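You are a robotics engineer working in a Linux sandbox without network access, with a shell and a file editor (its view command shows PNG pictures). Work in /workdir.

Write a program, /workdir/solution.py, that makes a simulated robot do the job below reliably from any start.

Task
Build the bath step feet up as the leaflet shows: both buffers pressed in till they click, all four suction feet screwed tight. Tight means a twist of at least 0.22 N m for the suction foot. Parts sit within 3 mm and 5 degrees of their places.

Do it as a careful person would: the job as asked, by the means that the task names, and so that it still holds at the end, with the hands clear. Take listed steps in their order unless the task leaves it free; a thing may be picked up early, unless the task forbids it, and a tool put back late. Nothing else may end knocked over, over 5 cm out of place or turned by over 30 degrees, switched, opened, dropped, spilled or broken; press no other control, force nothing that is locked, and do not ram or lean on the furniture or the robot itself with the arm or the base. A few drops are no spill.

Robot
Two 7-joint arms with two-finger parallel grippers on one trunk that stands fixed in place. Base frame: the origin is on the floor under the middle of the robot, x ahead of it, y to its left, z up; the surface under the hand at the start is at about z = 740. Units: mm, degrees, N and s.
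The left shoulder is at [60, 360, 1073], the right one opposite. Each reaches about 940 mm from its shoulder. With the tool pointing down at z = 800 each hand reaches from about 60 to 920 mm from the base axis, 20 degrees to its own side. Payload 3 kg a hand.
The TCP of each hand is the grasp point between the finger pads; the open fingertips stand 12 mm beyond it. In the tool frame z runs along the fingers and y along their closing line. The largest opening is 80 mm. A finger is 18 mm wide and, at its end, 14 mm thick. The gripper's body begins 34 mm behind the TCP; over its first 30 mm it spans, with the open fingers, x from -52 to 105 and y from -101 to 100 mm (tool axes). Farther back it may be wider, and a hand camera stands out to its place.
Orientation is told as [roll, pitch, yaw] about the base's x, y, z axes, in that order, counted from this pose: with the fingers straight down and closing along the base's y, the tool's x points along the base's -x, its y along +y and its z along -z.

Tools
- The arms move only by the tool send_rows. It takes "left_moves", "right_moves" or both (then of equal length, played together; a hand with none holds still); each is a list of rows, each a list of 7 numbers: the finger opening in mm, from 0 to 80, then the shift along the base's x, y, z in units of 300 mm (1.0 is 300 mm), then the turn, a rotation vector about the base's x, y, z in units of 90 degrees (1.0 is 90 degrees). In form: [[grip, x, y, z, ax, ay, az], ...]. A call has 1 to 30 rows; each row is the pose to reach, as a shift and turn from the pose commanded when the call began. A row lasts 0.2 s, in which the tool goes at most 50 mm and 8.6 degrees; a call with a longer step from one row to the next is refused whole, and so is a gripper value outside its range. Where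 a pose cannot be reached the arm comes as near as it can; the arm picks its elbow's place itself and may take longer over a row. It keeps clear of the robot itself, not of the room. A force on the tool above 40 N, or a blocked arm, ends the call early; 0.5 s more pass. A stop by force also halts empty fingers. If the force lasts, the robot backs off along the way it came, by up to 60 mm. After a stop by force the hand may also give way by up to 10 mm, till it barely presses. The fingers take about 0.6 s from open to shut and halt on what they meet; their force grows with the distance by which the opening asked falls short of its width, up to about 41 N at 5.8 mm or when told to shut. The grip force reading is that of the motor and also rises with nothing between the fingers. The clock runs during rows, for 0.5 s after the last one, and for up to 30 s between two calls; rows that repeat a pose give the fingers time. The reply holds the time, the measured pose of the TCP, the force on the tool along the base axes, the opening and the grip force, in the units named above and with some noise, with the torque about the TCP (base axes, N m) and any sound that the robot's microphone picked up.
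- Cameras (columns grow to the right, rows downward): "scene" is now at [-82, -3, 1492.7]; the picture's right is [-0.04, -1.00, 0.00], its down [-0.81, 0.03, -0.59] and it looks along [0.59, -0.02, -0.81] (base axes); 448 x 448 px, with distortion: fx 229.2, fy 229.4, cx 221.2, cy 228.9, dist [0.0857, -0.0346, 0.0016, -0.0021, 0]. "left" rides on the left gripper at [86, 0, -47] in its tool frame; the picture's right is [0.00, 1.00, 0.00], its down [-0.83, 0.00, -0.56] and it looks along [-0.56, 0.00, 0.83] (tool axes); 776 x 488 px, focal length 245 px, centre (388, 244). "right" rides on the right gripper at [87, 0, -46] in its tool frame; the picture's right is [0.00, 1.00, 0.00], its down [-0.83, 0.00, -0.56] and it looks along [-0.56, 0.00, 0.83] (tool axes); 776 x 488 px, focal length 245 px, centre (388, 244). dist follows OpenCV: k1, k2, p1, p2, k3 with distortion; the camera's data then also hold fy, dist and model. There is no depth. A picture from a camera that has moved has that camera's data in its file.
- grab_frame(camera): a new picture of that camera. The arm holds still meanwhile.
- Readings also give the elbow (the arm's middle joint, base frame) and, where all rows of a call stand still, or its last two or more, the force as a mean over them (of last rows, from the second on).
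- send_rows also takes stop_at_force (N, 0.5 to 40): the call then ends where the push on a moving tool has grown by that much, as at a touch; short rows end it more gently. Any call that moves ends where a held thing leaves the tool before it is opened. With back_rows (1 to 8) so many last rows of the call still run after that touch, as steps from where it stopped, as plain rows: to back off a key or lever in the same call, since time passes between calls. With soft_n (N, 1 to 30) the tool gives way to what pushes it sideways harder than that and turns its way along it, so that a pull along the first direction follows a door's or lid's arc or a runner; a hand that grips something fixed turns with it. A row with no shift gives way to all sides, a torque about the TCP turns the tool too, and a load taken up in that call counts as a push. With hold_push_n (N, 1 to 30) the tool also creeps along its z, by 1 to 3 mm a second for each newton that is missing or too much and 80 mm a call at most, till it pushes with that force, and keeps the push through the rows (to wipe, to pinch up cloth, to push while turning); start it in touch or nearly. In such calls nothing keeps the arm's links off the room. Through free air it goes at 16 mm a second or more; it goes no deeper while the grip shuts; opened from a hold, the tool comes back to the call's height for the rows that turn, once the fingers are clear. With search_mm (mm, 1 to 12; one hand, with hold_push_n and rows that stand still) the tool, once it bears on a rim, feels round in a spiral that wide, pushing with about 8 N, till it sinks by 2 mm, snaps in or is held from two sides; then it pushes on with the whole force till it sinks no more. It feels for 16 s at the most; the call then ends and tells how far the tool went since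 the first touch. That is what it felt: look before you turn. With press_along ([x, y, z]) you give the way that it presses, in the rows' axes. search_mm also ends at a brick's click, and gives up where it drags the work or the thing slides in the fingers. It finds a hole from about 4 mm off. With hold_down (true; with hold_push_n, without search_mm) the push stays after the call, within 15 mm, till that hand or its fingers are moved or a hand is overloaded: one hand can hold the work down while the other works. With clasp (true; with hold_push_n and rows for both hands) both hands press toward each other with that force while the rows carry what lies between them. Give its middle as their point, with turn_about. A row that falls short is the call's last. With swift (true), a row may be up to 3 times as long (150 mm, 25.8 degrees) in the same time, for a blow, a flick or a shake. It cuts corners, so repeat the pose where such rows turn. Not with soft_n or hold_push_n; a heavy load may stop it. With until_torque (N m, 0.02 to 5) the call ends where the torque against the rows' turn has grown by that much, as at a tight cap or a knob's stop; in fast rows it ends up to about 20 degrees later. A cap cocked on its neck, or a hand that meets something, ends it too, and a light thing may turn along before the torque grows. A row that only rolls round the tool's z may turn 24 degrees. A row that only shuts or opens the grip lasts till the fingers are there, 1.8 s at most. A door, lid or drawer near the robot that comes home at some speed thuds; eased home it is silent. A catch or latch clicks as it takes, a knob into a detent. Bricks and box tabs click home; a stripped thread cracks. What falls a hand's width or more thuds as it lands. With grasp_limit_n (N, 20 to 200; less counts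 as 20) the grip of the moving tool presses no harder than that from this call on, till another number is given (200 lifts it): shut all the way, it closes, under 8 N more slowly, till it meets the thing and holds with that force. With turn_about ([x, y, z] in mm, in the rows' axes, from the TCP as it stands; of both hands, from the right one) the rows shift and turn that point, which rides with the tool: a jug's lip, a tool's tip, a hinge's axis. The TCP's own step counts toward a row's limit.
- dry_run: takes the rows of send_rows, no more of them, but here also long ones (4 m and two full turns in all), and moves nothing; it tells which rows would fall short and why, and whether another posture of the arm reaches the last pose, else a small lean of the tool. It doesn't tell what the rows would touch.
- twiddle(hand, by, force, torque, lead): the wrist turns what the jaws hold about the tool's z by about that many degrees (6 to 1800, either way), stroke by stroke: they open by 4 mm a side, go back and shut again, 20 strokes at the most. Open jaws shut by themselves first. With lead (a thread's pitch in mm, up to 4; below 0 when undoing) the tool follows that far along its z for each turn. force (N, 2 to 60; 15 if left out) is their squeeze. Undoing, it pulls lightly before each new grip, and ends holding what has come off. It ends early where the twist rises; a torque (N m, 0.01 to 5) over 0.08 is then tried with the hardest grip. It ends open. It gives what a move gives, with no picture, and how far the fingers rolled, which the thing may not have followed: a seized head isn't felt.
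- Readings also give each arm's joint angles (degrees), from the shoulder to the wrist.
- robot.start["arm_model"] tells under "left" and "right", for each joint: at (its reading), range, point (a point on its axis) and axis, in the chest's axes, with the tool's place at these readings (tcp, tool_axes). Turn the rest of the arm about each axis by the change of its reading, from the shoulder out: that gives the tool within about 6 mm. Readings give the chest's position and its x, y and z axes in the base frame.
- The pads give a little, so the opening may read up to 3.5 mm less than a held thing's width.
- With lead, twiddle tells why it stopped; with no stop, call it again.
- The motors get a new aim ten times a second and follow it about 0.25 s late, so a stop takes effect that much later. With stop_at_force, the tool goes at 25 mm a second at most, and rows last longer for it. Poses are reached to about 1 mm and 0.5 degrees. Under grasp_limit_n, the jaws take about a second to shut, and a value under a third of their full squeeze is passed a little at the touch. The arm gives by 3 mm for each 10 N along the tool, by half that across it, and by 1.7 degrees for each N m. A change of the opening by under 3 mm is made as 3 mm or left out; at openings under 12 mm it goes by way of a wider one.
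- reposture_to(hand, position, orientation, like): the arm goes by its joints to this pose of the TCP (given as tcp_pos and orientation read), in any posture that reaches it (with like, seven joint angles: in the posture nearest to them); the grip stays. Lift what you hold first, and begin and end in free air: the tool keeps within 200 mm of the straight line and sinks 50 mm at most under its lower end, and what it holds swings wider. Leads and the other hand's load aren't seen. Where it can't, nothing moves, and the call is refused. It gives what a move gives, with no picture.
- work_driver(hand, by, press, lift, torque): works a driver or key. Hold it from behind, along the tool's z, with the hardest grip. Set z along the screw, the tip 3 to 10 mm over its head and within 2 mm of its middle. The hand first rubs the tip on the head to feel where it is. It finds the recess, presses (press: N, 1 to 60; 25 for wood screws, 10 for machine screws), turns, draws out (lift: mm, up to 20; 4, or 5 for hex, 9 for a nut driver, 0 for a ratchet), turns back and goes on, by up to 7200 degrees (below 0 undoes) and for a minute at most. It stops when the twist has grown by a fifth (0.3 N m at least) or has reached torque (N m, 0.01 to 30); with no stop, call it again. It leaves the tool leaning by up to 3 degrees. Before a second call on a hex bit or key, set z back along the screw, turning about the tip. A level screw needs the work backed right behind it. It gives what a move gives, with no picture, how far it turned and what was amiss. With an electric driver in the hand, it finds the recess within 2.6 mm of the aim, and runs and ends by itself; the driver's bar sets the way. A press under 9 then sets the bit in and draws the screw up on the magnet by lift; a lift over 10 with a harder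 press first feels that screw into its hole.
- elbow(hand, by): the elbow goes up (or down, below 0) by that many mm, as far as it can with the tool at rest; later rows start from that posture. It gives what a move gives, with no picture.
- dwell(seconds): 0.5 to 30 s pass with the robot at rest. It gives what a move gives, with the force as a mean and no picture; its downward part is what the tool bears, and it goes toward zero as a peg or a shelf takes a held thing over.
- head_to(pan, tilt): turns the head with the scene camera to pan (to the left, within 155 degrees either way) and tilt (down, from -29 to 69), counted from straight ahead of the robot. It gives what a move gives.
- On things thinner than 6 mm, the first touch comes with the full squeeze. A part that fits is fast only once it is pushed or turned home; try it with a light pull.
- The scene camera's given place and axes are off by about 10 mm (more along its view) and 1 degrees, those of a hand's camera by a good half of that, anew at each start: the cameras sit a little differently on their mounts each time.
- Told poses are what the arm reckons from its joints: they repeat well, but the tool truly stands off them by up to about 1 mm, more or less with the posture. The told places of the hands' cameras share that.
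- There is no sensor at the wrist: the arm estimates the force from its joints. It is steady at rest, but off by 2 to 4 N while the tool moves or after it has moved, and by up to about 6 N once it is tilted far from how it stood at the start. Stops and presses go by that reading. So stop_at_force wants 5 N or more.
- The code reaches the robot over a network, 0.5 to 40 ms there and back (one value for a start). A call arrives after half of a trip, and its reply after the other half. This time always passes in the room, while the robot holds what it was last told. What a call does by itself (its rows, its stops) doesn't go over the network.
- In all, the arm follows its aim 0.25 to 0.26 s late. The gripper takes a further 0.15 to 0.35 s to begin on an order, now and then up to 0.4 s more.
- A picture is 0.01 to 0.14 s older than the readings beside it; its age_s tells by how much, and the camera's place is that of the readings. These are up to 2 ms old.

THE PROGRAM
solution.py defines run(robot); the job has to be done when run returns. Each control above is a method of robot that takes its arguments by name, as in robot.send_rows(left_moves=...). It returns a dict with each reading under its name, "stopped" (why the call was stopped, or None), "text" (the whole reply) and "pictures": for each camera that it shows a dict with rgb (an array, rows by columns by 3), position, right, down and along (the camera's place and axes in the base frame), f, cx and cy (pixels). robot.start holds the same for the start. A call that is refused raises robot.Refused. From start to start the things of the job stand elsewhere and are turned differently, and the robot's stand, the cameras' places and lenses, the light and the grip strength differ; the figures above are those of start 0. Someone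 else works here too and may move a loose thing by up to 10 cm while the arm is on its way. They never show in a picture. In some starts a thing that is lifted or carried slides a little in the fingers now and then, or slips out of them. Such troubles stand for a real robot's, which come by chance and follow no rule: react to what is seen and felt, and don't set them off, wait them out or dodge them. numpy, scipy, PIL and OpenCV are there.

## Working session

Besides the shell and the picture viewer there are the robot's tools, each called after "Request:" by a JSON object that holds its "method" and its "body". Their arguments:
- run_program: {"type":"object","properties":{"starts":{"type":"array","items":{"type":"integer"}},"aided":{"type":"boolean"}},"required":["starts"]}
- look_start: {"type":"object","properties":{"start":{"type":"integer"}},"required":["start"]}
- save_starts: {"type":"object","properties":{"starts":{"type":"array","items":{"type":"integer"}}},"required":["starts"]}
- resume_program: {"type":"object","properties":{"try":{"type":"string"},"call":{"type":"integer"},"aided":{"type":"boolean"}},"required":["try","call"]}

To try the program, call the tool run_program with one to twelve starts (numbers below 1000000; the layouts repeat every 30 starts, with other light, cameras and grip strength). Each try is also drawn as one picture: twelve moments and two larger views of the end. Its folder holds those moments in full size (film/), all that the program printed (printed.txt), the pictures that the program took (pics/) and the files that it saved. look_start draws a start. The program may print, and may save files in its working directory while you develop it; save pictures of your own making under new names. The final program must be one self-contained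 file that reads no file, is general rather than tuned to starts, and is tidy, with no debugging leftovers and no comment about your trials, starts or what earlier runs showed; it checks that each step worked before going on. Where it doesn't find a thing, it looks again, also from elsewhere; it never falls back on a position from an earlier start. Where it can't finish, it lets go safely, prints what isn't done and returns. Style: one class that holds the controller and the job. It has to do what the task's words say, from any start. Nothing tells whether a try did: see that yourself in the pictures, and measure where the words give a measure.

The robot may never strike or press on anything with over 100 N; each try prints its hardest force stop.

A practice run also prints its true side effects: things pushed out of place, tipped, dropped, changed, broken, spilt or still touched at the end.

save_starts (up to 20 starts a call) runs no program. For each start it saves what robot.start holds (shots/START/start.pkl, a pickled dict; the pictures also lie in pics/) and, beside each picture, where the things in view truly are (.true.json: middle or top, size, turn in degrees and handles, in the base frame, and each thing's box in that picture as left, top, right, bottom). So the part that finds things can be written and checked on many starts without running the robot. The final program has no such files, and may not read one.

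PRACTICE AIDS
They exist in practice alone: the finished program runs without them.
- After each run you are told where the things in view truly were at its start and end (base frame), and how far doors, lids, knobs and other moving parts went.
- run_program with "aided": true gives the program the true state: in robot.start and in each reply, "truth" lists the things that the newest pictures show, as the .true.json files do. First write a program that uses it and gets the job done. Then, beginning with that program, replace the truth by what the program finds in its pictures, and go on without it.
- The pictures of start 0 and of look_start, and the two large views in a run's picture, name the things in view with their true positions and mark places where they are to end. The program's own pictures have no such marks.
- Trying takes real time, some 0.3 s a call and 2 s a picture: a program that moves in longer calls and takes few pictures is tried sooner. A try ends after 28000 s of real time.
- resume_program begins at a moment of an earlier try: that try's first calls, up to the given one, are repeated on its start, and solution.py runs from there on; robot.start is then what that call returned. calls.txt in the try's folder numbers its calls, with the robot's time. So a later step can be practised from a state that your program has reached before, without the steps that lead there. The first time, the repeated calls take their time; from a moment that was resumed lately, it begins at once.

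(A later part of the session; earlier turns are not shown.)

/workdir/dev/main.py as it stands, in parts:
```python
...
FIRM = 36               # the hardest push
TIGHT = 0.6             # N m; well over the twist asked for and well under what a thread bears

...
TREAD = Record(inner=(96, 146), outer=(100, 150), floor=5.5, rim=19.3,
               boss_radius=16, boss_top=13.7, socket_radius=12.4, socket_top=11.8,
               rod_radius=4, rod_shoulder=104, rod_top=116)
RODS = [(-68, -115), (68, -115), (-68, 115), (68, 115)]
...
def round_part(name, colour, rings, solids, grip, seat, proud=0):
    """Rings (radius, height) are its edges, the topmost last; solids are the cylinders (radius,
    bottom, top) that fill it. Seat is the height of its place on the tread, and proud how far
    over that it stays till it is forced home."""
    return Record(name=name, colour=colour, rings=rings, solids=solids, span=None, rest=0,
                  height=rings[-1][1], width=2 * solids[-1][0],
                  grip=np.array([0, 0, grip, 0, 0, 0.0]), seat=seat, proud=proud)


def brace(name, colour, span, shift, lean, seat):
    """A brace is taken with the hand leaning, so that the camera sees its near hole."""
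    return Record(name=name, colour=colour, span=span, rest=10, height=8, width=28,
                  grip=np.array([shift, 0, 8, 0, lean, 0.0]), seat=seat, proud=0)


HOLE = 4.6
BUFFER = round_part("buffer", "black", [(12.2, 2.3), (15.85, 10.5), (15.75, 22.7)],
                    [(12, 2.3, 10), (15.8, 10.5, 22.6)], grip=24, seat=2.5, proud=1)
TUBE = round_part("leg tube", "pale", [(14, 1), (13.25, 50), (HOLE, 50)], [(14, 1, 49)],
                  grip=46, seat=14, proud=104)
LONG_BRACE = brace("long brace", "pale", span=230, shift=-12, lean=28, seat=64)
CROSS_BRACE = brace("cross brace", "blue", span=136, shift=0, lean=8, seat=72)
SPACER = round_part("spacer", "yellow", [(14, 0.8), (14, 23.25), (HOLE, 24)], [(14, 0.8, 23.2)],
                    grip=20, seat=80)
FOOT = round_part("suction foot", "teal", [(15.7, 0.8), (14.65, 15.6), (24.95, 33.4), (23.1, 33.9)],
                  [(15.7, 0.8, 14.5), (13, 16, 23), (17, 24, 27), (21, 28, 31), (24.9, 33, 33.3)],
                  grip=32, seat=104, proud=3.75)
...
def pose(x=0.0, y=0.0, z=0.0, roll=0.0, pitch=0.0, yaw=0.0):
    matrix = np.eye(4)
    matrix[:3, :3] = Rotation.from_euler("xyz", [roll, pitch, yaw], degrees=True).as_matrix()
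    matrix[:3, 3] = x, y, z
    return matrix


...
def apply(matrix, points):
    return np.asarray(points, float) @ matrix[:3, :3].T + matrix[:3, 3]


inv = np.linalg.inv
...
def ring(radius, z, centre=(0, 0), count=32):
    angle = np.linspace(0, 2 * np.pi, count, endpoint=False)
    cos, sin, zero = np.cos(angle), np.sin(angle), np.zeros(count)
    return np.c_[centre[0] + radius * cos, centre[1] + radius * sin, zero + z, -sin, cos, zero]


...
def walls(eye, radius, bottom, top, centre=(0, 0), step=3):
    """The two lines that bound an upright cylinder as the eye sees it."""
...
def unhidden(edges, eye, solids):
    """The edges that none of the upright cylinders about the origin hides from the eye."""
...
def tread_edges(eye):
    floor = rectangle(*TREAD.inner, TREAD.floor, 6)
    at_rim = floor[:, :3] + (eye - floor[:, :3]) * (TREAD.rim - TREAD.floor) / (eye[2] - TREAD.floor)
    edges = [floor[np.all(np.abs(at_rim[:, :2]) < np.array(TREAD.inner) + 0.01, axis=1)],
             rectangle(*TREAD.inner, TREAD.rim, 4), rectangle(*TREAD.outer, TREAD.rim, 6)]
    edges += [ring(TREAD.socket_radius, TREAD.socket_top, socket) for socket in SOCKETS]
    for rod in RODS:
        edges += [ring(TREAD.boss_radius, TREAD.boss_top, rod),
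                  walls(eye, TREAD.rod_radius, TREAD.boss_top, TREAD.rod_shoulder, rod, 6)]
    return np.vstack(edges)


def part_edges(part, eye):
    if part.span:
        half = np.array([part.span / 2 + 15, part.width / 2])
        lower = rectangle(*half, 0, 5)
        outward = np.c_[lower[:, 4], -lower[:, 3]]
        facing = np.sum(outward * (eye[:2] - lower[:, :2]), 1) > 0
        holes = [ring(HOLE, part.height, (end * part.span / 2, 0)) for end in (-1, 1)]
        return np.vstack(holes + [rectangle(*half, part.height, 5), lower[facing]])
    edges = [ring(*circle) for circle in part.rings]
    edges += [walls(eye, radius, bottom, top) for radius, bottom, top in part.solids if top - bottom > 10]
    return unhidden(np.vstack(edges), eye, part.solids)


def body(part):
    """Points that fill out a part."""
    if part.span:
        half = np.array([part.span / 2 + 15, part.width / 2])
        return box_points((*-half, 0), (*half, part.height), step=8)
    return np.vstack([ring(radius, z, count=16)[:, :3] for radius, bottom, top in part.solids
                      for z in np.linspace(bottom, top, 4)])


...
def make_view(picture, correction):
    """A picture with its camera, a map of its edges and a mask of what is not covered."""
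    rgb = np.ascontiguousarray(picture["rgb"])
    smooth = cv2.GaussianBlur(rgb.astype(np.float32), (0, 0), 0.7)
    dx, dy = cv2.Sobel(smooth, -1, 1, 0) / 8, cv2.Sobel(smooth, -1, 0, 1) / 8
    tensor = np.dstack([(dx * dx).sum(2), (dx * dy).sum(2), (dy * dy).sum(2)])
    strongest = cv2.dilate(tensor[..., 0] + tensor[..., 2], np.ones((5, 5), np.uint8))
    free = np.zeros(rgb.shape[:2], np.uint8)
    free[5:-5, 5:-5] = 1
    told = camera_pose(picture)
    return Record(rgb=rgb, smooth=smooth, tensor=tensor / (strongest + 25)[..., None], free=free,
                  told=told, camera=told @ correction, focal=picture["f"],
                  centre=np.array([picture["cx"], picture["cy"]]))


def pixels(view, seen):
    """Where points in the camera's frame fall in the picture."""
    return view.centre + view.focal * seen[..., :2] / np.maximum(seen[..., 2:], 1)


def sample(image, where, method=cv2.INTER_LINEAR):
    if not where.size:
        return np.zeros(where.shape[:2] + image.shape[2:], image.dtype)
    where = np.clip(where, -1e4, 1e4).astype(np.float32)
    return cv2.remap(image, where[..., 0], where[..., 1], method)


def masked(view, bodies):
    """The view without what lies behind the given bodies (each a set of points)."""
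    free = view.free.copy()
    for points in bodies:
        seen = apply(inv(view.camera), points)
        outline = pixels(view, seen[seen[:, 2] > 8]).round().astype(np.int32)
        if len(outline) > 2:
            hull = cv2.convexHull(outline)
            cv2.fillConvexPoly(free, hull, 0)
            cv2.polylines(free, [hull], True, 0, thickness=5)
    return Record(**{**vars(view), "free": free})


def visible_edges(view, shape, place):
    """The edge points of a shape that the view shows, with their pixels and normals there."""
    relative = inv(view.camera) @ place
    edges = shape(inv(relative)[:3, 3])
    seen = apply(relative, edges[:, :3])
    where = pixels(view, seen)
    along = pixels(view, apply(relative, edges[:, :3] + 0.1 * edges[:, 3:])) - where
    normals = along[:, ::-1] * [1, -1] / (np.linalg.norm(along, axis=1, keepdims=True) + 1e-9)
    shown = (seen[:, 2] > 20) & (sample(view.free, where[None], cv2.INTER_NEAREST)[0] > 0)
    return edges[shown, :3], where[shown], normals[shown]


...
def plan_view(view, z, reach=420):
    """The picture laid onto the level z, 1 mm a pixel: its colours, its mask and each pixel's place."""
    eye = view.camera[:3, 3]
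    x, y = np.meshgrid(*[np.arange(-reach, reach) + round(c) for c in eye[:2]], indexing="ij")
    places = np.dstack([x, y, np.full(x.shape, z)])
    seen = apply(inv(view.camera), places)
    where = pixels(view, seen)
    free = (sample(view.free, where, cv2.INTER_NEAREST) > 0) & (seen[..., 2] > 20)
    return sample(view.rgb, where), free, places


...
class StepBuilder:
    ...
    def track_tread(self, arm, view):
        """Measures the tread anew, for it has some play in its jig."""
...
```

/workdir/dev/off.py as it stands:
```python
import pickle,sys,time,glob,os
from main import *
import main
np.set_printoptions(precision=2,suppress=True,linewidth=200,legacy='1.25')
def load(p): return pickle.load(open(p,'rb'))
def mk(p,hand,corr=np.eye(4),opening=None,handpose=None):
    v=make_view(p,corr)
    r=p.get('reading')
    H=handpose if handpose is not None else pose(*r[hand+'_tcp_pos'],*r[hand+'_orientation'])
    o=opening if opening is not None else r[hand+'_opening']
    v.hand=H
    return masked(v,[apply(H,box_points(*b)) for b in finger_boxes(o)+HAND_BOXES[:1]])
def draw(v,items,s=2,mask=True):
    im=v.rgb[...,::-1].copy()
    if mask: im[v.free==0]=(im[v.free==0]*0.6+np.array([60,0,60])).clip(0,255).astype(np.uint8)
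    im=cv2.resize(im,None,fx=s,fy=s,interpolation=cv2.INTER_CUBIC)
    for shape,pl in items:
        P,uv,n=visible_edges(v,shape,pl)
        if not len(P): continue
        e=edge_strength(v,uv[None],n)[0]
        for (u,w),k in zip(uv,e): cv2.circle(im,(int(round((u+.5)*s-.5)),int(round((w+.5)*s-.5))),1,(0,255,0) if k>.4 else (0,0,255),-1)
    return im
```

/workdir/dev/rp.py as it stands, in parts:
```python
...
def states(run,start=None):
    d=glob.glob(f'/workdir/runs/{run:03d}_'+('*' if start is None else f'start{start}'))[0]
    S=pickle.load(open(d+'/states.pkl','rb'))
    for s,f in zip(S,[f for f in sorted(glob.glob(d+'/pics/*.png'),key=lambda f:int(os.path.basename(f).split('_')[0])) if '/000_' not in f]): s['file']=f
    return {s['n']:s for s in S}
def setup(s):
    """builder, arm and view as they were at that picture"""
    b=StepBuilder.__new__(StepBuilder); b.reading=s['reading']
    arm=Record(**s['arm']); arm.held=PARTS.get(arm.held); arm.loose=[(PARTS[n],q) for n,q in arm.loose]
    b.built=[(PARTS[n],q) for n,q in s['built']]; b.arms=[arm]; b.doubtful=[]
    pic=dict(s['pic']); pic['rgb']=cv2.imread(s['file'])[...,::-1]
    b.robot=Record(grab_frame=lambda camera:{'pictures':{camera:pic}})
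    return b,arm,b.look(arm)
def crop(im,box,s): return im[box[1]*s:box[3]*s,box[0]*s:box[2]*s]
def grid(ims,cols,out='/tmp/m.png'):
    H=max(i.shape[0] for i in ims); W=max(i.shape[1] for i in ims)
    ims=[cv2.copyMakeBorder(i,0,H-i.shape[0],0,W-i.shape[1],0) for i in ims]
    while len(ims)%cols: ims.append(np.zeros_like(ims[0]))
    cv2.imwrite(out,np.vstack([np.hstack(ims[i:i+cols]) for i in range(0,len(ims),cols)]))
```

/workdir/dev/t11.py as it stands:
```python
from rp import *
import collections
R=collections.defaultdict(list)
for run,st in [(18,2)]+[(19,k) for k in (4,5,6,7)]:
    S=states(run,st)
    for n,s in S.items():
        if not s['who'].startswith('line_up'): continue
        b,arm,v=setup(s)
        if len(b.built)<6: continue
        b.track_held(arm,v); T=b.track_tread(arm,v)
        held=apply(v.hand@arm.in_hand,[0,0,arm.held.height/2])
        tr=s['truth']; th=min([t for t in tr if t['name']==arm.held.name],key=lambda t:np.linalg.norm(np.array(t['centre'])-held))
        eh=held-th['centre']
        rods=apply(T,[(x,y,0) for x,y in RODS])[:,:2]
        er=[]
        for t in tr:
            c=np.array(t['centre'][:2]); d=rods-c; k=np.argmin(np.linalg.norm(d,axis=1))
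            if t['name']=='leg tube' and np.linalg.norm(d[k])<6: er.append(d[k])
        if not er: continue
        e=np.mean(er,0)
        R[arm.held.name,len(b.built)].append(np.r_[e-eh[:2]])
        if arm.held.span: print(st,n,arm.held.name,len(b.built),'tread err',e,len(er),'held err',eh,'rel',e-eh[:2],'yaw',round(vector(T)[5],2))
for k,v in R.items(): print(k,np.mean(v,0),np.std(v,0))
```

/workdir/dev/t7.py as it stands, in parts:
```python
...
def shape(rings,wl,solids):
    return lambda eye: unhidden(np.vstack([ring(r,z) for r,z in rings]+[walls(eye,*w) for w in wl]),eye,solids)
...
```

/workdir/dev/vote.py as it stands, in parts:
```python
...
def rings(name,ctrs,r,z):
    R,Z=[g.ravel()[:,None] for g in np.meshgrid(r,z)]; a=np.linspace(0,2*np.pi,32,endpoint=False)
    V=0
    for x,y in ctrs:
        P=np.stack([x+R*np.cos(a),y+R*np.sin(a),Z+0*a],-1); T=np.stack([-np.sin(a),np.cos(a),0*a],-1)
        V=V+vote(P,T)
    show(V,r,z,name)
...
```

View /tmp/m.png

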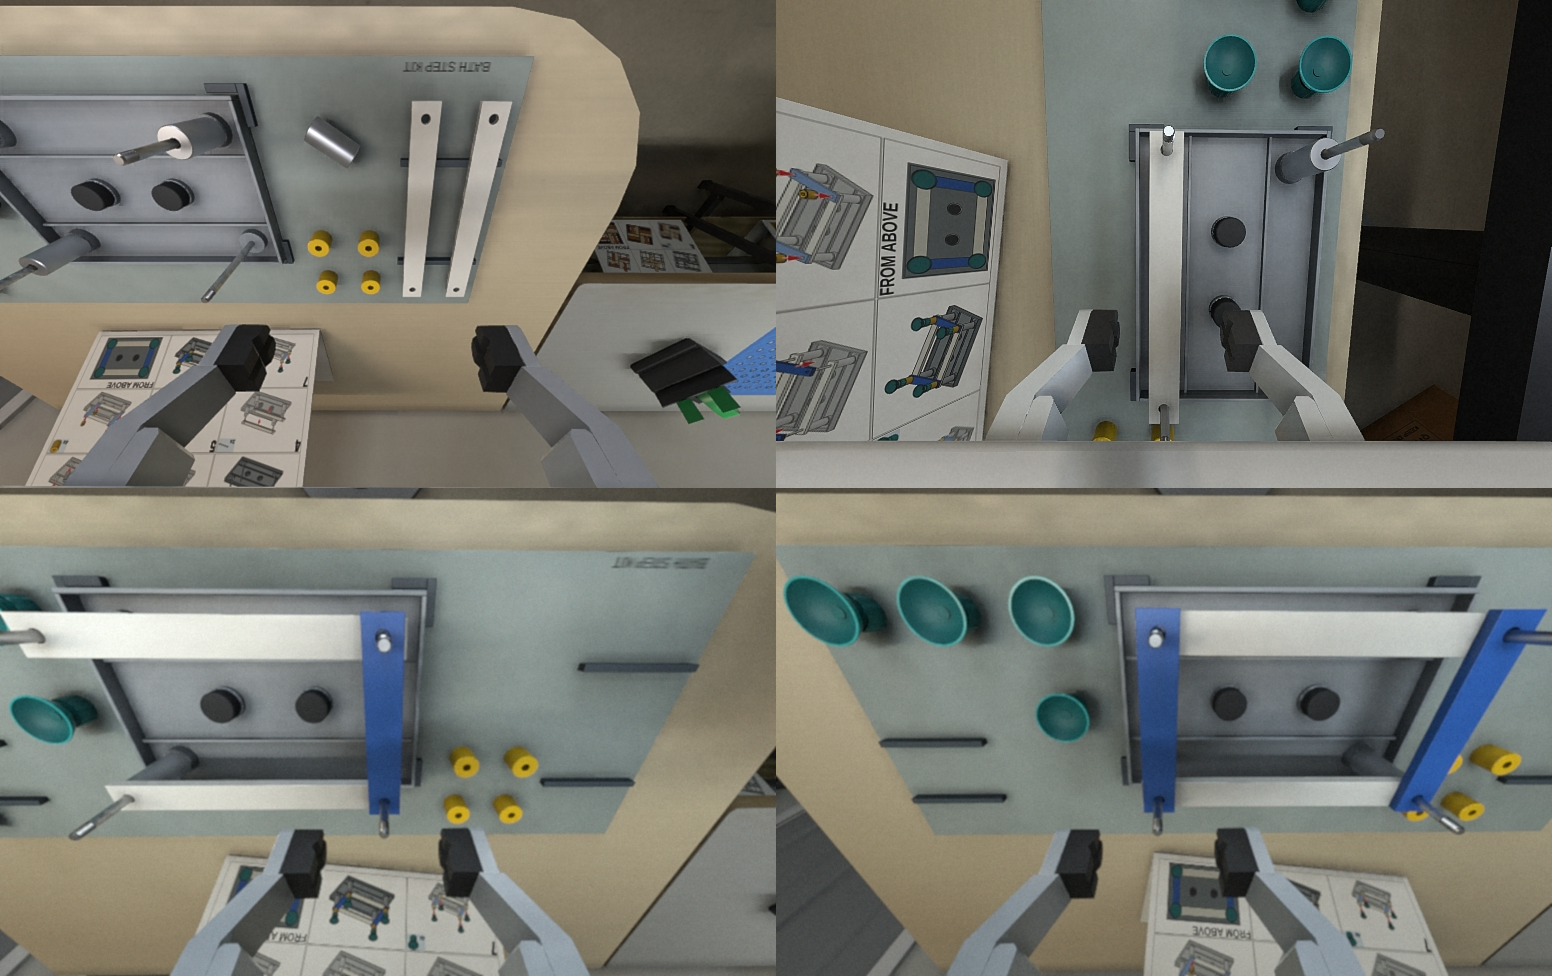

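```bash
cd /workdir/dev && cat > t14.py <<'E'
from rp import *
ims=[]
for st in (4,6,7):
    S=states(19,st)
    ns=[n for n,s in S.items() if s['who'].startswith('line_up') and len(s['built']) in (6,8,10)]
    ns+=[n for n,s in S.items() if s['who'].startswith('over_seat') and len(s['built']) in (9,)]
    for n in ns[:4]:
        b,arm,v=setup(S[n])
        T=b.track_tread(arm,v)
        # nearest rod tip
        tips=apply(T,[(x,y,110) for x,y in RODS]); seen=apply(inv(v.camera),tips); uv=pixels(v,seen)
        ok=[k for k in range(4) if 40<uv[k,0]<736 and 40<uv[k,1]<448 and seen[k,2]>10]
        if not ok: continue
        k=min(ok,key=lambda k:seen[k,2]); u,w=uv[k].astype(int)
        sh=lambda eye:np.vstack([ring(4,116,RODS[k],16),ring(4,104,RODS[k],16)])
        im=draw(v,[(sh,T)],5,mask=False)
        ims.append(crop(im,(u-38,w-38,u+38,w+38),5))
grid(ims,4)
E
python t14.py
```

```text
(no output)
```

View /tmp/m.png

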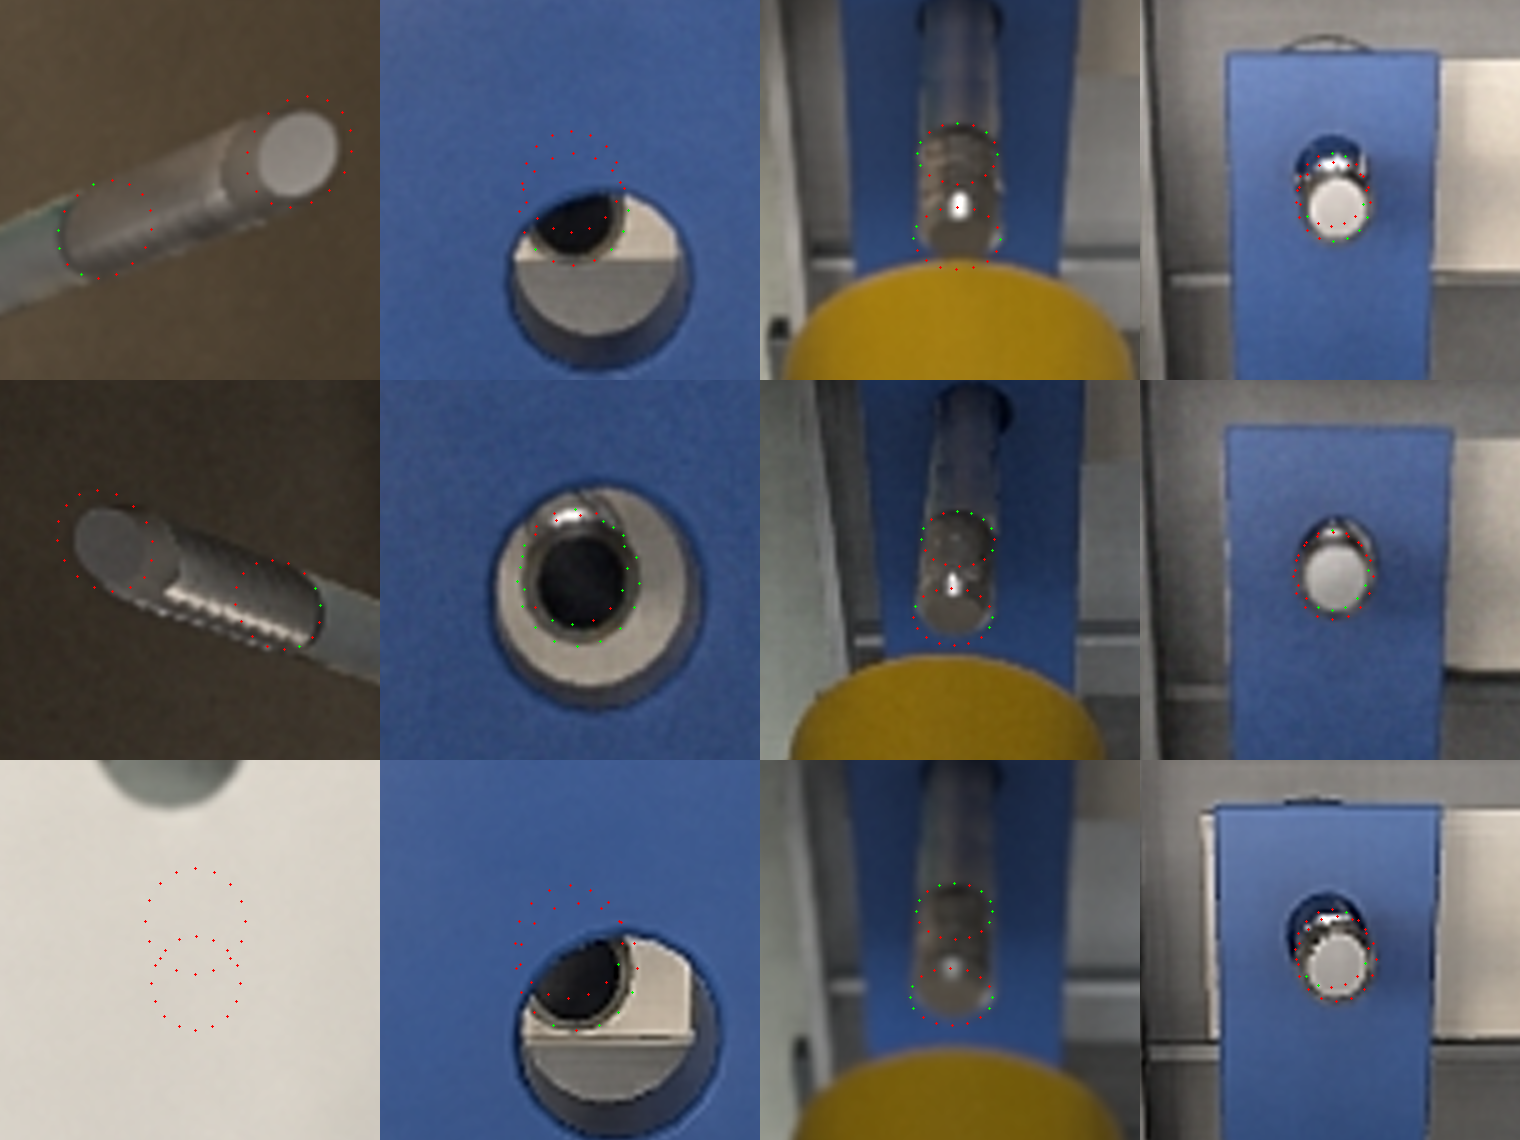

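```bash
cd /workdir && grep -rn -i "dry\|fall short\|falls short\|would" runs/*/printed.txt | cut -c1-400 | head -12; grep -n "dry_run" dev/*.py | head; cd dev; grep -n "Trying\|Stopped" ../runs/019_start*/printed.txt | cut -c1-160; python - <<'E'
import pickle
s=pickle.load(open('/workdir/shots/0/start.pkl','rb'))
print({k:[(j['at'],j['range']) for j in v['joints']] if 'joints' in v else v for k,v in s['arm_model'].items()})
E
```

```text
../runs/019_start0/printed.txt:37:Trying again: the buffer is no longer where it was.
../runs/019_start0/printed.txt:320:Trying again: the long brace does not go on.
../runs/019_start0/printed.txt:389:Trying again: the long brace does not go on.
../runs/019_start0/printed.txt:446:Trying again: the long brace does not go on.
../runs/019_start0/printed.txt:503:Trying again: the long brace does not go on.
../runs/019_start0/printed.txt:560:Trying again: the long brace does not go on.
../runs/019_start0/printed.txt:621:Trying again: the long brace does not go on.
../runs/019_start0/printed.txt:678:Trying again: the long brace does not go on.
../runs/019_start0/printed.txt:735:Trying again: the long brace does not go on.
../runs/019_start0/printed.txt:741:Stopped: the long brace could not be put on. Not done: long brace, long brace, cross brace, cross brace, spacer, spacer, spac
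../runs/019_start1/printed.txt:74:Trying again: the buffer is no longer where it was.
../runs/019_start1/printed.txt:89:Trying again: the buffer is no longer where it was.
../runs/019_start1/printed.txt:104:Trying again: the buffer is no longer where it was.
../runs/019_start1/printed.txt:119:Trying again: the buffer is no longer where it was.
../runs/019_start1/printed.txt:134:Trying again: the buffer is no longer where it was.
../runs/019_start1/printed.txt:149:Trying again: the buffer is no longer where it was.
../runs/019_start1/printed.txt:164:Trying again: the buffer is no longer where it was.
../runs/019_start1/printed.txt:179:Trying again: the buffer is no longer where it was.
../runs/019_start1/printed.txt:183:Stopped: the buffer could not be put on. Not done: buffer, leg tube, leg tube, leg tube, leg tube, long brace, long brace, cr
../runs/019_start3/printed.txt:37:Trying again: the buffer is no longer where it was.
../runs/019_start3/printed.txt:84:Trying again: the buffer is no longer where it was.
../runs/019_start3/printed.txt:99:Trying again: the buffer is no longer where it was.
../runs/019_start3/printed.txt:114:Trying again: the buffer is no longer where it was.
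../runs/019_start3/printed.txt:129:Trying again: the buffer is no longer where it was.
../runs/019_start3/printed.txt:144:Trying again: the buffer is no longer where it was.
../runs/019_start3/printed.txt:159:Trying again: the buffer is no longer where it was.
../runs/019_start3/printed.txt:174:Trying again: the buffer is no longer where it was.
../runs/019_start3/printed.txt:189:Trying again: the buffer is no longer where it was.
../runs/019_start3/printed.txt:193:Stopped: the buffer could not be put on. Not done: buffer, leg tube, leg tube, leg tube, leg tube, long brace, long brace, cr
../runs/019_start4/printed.txt:319:Trying again: the cross brace slipped out of the fingers.
../runs/019_start5/printed.txt:384:Trying again: the cross brace does not go on.
../runs/019_start5/printed.txt:505:Trying again: the spacer is no longer where it was.
../runs/019_start7/printed.txt:74:Trying again: the buffer is no longer where it was.
../runs/019_start7/printed.txt:89:Trying again: the buffer is no longer where it was.
../runs/019_start7/printed.txt:104:Trying again: the buffer is no longer where it was.
../runs/019_start7/printed.txt:119:Trying again: the buffer is no longer where it was.
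../runs/019_start7/printed.txt:129:Trying again: the buffer is no longer where it was.
../runs/019_start8/printed.txt:226:Trying again: the leg tube slipped out of the fingers.
../runs/019_start8/printed.txt:244:Trying again: the leg tube is no longer where it was.
../runs/019_start8/printed.txt:262:Trying again: the leg tube is no longer where it was.
../runs/019_start8/printed.txt:280:Trying again: the leg tube is no longer where it was.
../runs/019_start8/printed.txt:298:Trying again: the leg tube is no longer where it was.
../runs/019_start8/printed.txt:316:Trying again: the leg tube is no longer where it was.
../runs/019_start8/printed.txt:334:Trying again: the leg tube is no longer where it was.
../runs/019_start8/printed.txt:352:Trying again: the leg tube is no longer where it was.
../runs/019_start8/printed.txt:356:Stopped: the leg tube could not be put on. Not done: leg tube, long brace, long brace, cross brace, cross brace, spacer, spac
{'left': {'at': [5.56, 5.35, 2.1, 119.49, -0.23, 55.12, 7.8], 'range': [[-164.0, 164.0], [-99.0, 99.0], [-164.0, 164.0], [6.0, 174.0], [-164.0, 164.0], [-33.0, 179.0], [-209.0, 119.0]], 'point': [[60.0, 360.0, 0.0], [60.0, 360.0, 0.0], [89.4, 357.1, 314.6], [170.8, 346.2, 306.9], [529.8, 297.5, 155.3], [529.8, 297.5, 155.3], [617.0, 285.5, 48.3]], 'axis': [[0.0, 0.0, -1.0], [0.0969, 0.9953, 0.0], [-0.0929, 0.009, -0.9956], [0.1331, 0.9911, -0.0034], [-0.8132, 0.1112, 0.5713], [0.1353, 0.9908, -0.0002], [-0.0007, 0.0003, 1.0]], 'slides': [False, False, False, False, False, False, False], 'tcp': [617.1, 285.5, -51.7], 'tool_axes': [[-1.0, -0.0003, -0.0007], [-0.0003, 1.0, -0.0003], [0.0007, -0.0003, -1.0]]}, 'right': {'at': [7.12, 0.04, 4.38, 127.88, 0.08, 51.95, 11.43], 'range': [[-164.0, 164.0], [-99.0, 99.0], [-164.0, 164.0], [6.0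, 174.0], [-164.0, 164.0], [-33.0, 179.0], [-209.0, 119.0]], 'point': [[60.0, -360.0, 0.0], [60.0, -360.0, 0.0], [60.2, -360.0, 316.0], [141.0, -343.5, 315.9], [487.6, -273.0, 145.1], [487.6, -273.0, 145.1], [574.1, -255.3, 38.3]], 'axis': [[0.0, 0.0, 1.0], [-0.124, 0.9923, 0.0], [0.0007, 0.0001, 1.0], [-0.1995, 0.9799, 0.0001], [0.7731, 0.1574, -0.6145], [-0.1986, 0.9801, 0.0012], [0.002, 0.0016, -1.0]], 'slides': [False, False, False, False, False, False, False], 'tcp': [574.3, -255.2, -61.7], 'tool_axes': [[-1.0, -0.0004, -0.002], [-0.0004, 1.0, 0.0016], [0.002, 0.0016, -1.0]]}}
```

```bash
cd /workdir/dev && cp main.py main_019.py && cat > ed1.py <<'E'
import re
s=open('main_019.py').read()
def rep(a,b,n=1):
    global s
    assert s.count(a)==n,(a,s.count(a))
    s=s.replace(a,b)
def between(a,b,new):
    """replace from the start of a up to the start of b"""
    global s
    i=s.index(a); j=s.index(b,i); s=s[:i]+new+s[j:]

rep('''TIGHT = 0.6 ''','''BACK, FORWARD = -25, 50  # the hand's lean as it takes a toppled part, and as it sets it up
TIGHT = 0.6 ''')
rep("rod_radius=4, rod_shoulder=104, rod_top=116)","rod_radius=4, rod_shoulder=104, rod_top=116, tip_radius=3.05)")
rep('''height=rings[-1][1], width=2 * solids[-1][0],
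                  grip=''','''height=rings[-1][1], width=2 * solids[-1][0], posture=np.eye(4), turns=range(0, 360, 15),
                  grip=''')
rep('''height=8, width=28,
                  grip=np.array([shift, 0, 8, 0, lean, 0.0]), seat=seat, proud=0)''','''height=8, width=28, posture=np.eye(4),
                  turns=(0, 180), grip=np.array([shift, 0, 8, 0, lean, 0.0]), seat=seat, proud=0)''')
rep('[(14, 1), (13.25, 50), (HOLE, 50)], [(14, 1, 49)],\n                  grip','[(HOLE, 0), (14, 1), (13.25, 50), (HOLE, 50)], [(14, 1, 49)],\n                  grip')
rep('[(14, 0.8), (14, 23.25), (HOLE, 24)], [(14, 0.8, 23.2)],\n                    grip','[(HOLE, 0), (14, 0.8), (14, 23.25), (HOLE, 24)],\n                    [(14, 0.8, 23.2)], grip')
rep("span=136, shift=0, lean=8","span=136, shift=-8, lean=12")
rep('''                  walls(eye, TREAD.rod_radius, TREAD.boss_top, TREAD.rod_shoulder, rod, 6)]''',
'''                  ring(TREAD.tip_radius, TREAD.rod_top, rod, count=12),
                  walls(eye, TREAD.rod_radius, TREAD.boss_top, TREAD.rod_top - 1, rod, 4)]''')
rep('''    edges = [ring(*circle) for circle in part.rings]
''','''    eye = apply(inv(part.posture), eye)
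    edges = [ring(*circle) for circle in part.rings]
''')
rep('''    return unhidden(np.vstack(edges), eye, part.solids)
''','''    edges = unhidden(np.vstack(edges), eye, part.solids)
    return np.c_[apply(part.posture, edges[:, :3]), edges[:, 3:] @ part.posture[:3, :3].T]
''')
rep('''    return np.vstack([ring(radius, z, count=16)[:, :3] for radius, bottom, top in part.solids
                      for z in np.linspace(bottom, top, 4)])
''','''    return apply(part.posture, np.vstack([ring(radius, z, count=16)[:, :3] for radius, bottom, top in part.solids
                                          for z in np.linspace(bottom, top, 4)]))


def toppled(part, tilt, hold, width):
    """A round part that has tipped over by that angle, its top toward -x. It is gripped that far
    up its axis, where it has that width."""
    tipped = pose(pitch=-tilt) @ pose(z=-part.height / 2)
    posture = pose(z=-apply(tipped, body(part))[:, 2].min()) @ tipped
    x, _, z = apply(posture, (0, 0, hold))
    return Record(**{**vars(part), "name": f"toppled {part.name}", "posture": posture, "width": width,
                     "turns": part.turns if tilt == 180 else (0,),
                     "grip": np.array([x, 0, max(z, 18), 0, BACK, 0])})


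# The other ways in which a part can come to rest. One with two like ends is taken by either.
TOPPLED = {BUFFER.name: [toppled(BUFFER, 90, 17, 31.6), toppled(BUFFER, 180, 17, 31.6)],
           TUBE.name: [toppled(TUBE, 90, 42, 28)],
           SPACER.name: [toppled(SPACER, 90, 18, 28)],
           FOOT.name: [toppled(FOOT, 74.3, 32, 49.8), toppled(FOOT, 180, 8, 31)]}
''')
# height-aware masks
rep('''    """A picture with its camera, a map of its edges and a mask of what is not covered."""''',
    '''    """A picture with its camera and two maps: its edges, and up to what height it is covered."""''')
rep('''    free = np.zeros(rgb.shape[:2], np.uint8)
    free[5:-5, 5:-5] = 1
''','''    cover = np.full(rgb.shape[:2], np.inf, np.float32)
    cover[5:-5, 5:-5] = 0
''')
rep("[..., None], free=free,","[..., None], cover=cover,")
rep("where[..., 0], where[..., 1], method)","where[..., 0], where[..., 1], method, borderMode=cv2.BORDER_REPLICATE)")
between('def masked(','def visible_edges','''def masked(view, bodies):
    """The view without what lies under the given bodies (each a set of points)."""
    cover = np.zeros_like(view.cover)
    for points in sorted(bodies, key=lambda points: points[:, 2].max()):
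        seen = apply(inv(view.camera), points)
        outline = pixels(view, seen[seen[:, 2] > 8]).round().astype(np.int32)
        if len(outline) > 2:
            hull, top = cv2.convexHull(outline), points[:, 2].max() + 2
            cv2.fillConvexPoly(cover, hull, top)
            cv2.polylines(cover, [hull], True, top, thickness=5)
    return Record(**{**vars(view), "cover": np.maximum(cover, view.cover)})


''')
rep('''    shown = (seen[:, 2] > 20) & (sample(view.free, where[None], cv2.INTER_NEAREST)[0] > 0)
''','''    covered_to = sample(view.cover, where[None], cv2.INTER_NEAREST)[0]
    shown = (seen[:, 2] > 20) & (apply(place, edges[:, :3])[:, 2] > covered_to)
''')
rep("free = (sample(view.free, where, cv2.INTER_NEAREST) > 0) &","free = (sample(view.cover, where, cv2.INTER_NEAREST) == 0) &")
open('main.py','w').write(s)
E
python ed1.py && sed -i 's/im\[v.free==0\]=(im\[v.free==0\]/im[v.cover>0]=(im[v.cover>0]/' off.py && python t11.py
```

```text
2 250 long brace 6 tread err [0.9  0.32] 4 held err [ 2.04  0.86 -1.63] rel [-1.14 -0.54] yaw 0.33
2 266 long brace 7 tread err [1.23 1.38] 4 held err [ 1.45  0.87 -1.63] rel [-0.22  0.5 ] yaw 0.32
2 283 cross brace 8 tread err [-0.28 -0.36] 4 held err [ 0.29 -0.28 -0.13] rel [-0.57 -0.08] yaw 0.16
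2 299 cross brace 9 tread err [-0.95 -0.31] 4 held err [ 0.21 -1.04  0.63] rel [-1.16  0.73] yaw 0.14
4 203 long brace 6 tread err [0.09 1.05] 4 held err [ 0.47  0.69 -0.81] rel [-0.38  0.36] yaw 0.03
4 220 long brace 7 tread err [ 0.71 -0.07] 4 held err [ 0.86 -0.24 -1.21] rel [-0.14  0.16] yaw -0.08
4 249 cross brace 8 tread err [-0.3   0.16] 4 held err [-0.14  0.07  0.79] rel [-0.16  0.09] yaw 0.12
4 266 cross brace 9 tread err [-0.41  0.06] 4 held err [0.52 0.   0.12] rel [-0.93  0.06] yaw 0.03
5 200 long brace 6 tread err [-1.22  1.26] 4 held err [-1.24  1.04 -1.56] rel [0.03 0.23] yaw 0.03
5 217 long brace 7 tread err [-1.65  0.95] 4 held err [-1.51  0.6   1.63] rel [-0.13  0.35] yaw 0.09
5 235 cross brace 8 tread err [-1.58 -0.71] 4 held err [-0.5  -0.43  2.39] rel [-1.08 -0.28] yaw -0.17
5 252 cross brace 9 tread err [-0.85  2.06] 4 held err [-0.15 -0.42  2.04] rel [-0.69  2.47] yaw -0.2
5 263 cross brace 9 tread err [-0.84  1.84] 4 held err [-0.82 -0.29  1.66] rel [-0.02  2.13] yaw -0.3
5 265 cross brace 9 tread err [-1.04  2.3 ] 4 held err [-1.11 -0.07  1.78] rel [0.07 2.37] yaw -0.46
5 276 cross brace 9 tread err [-0.93  1.79] 4 held err [-0.88 -0.84  1.94] rel [-0.05  2.63] yaw -0.45
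5 299 cross brace 9 tread err [-0.89  2.15] 4 held err [-0.55 -0.81  2.44] rel [-0.34  2.96] yaw -0.36
6 204 long brace 6 tread err [-0.05  1.13] 4 held err [ 0.71  1.08 -0.77] rel [-0.76  0.04] yaw 0.0
6 221 long brace 7 tread err [0.63 1.31] 4 held err [ 1.01  1.02 -0.88] rel [-0.39  0.29] yaw -0.06
6 239 cross brace 8 tread err [0.4  0.42] 4 held err [-0.28  0.44  0.2 ] rel [ 0.67 -0.02] yaw 0.16
6 256 cross brace 9 tread err [-0.41  0.79] 4 held err [0.64 0.74 1.2 ] rel [-1.04  0.04] yaw 0.16
7 252 long brace 6 tread err [-0.87  0.6 ] 4 held err [-0.58  1.76  0.  ] rel [-0.29 -1.16] yaw -0.1
7 271 long brace 7 tread err [-0.37  1.15] 4 held err [0.38 1.31 0.21] rel [-0.75 -0.16] yaw 0.14
7 289 cross brace 8 tread err [0.27 0.07] 4 held err [0.82 0.62 0.93] rel [-0.55 -0.55] yaw 0.08
7 306 cross brace 9 tread err [ 0.23 -0.19] 4 held err [ 0.82 -0.44  1.61] rel [-0.59  0.25] yaw -0.02
('long brace', 6) [-0.51 -0.21] [0.4  0.56]
('long brace', 7) [-0.33  0.23] [0.23 0.22]
('cross brace', 8) [-0.34 -0.17] [0.58 0.22]
('cross brace', 9) [-0.53  1.52] [0.44 1.15]
('spacer', 10) [ 0.   -0.11] [0.46 0.36]
('spacer', 11) [-0.48 -0.15] [0.51 0.37]
('spacer', 12) [-0.   -0.04] [0.52 0.43]
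('spacer', 13) [-0.41  0.07] [0.48 0.25]
('suction foot', 14) [-0.1   0.11] [0.45 0.48]
('suction foot', 15) [-0.37  0.1 ] [0.4  0.55]
('suction foot', 16) [-0.    0.03] [0.5 0.5]
('suction foot', 17) [-0.55  0.09] [0.52 0.43]
```

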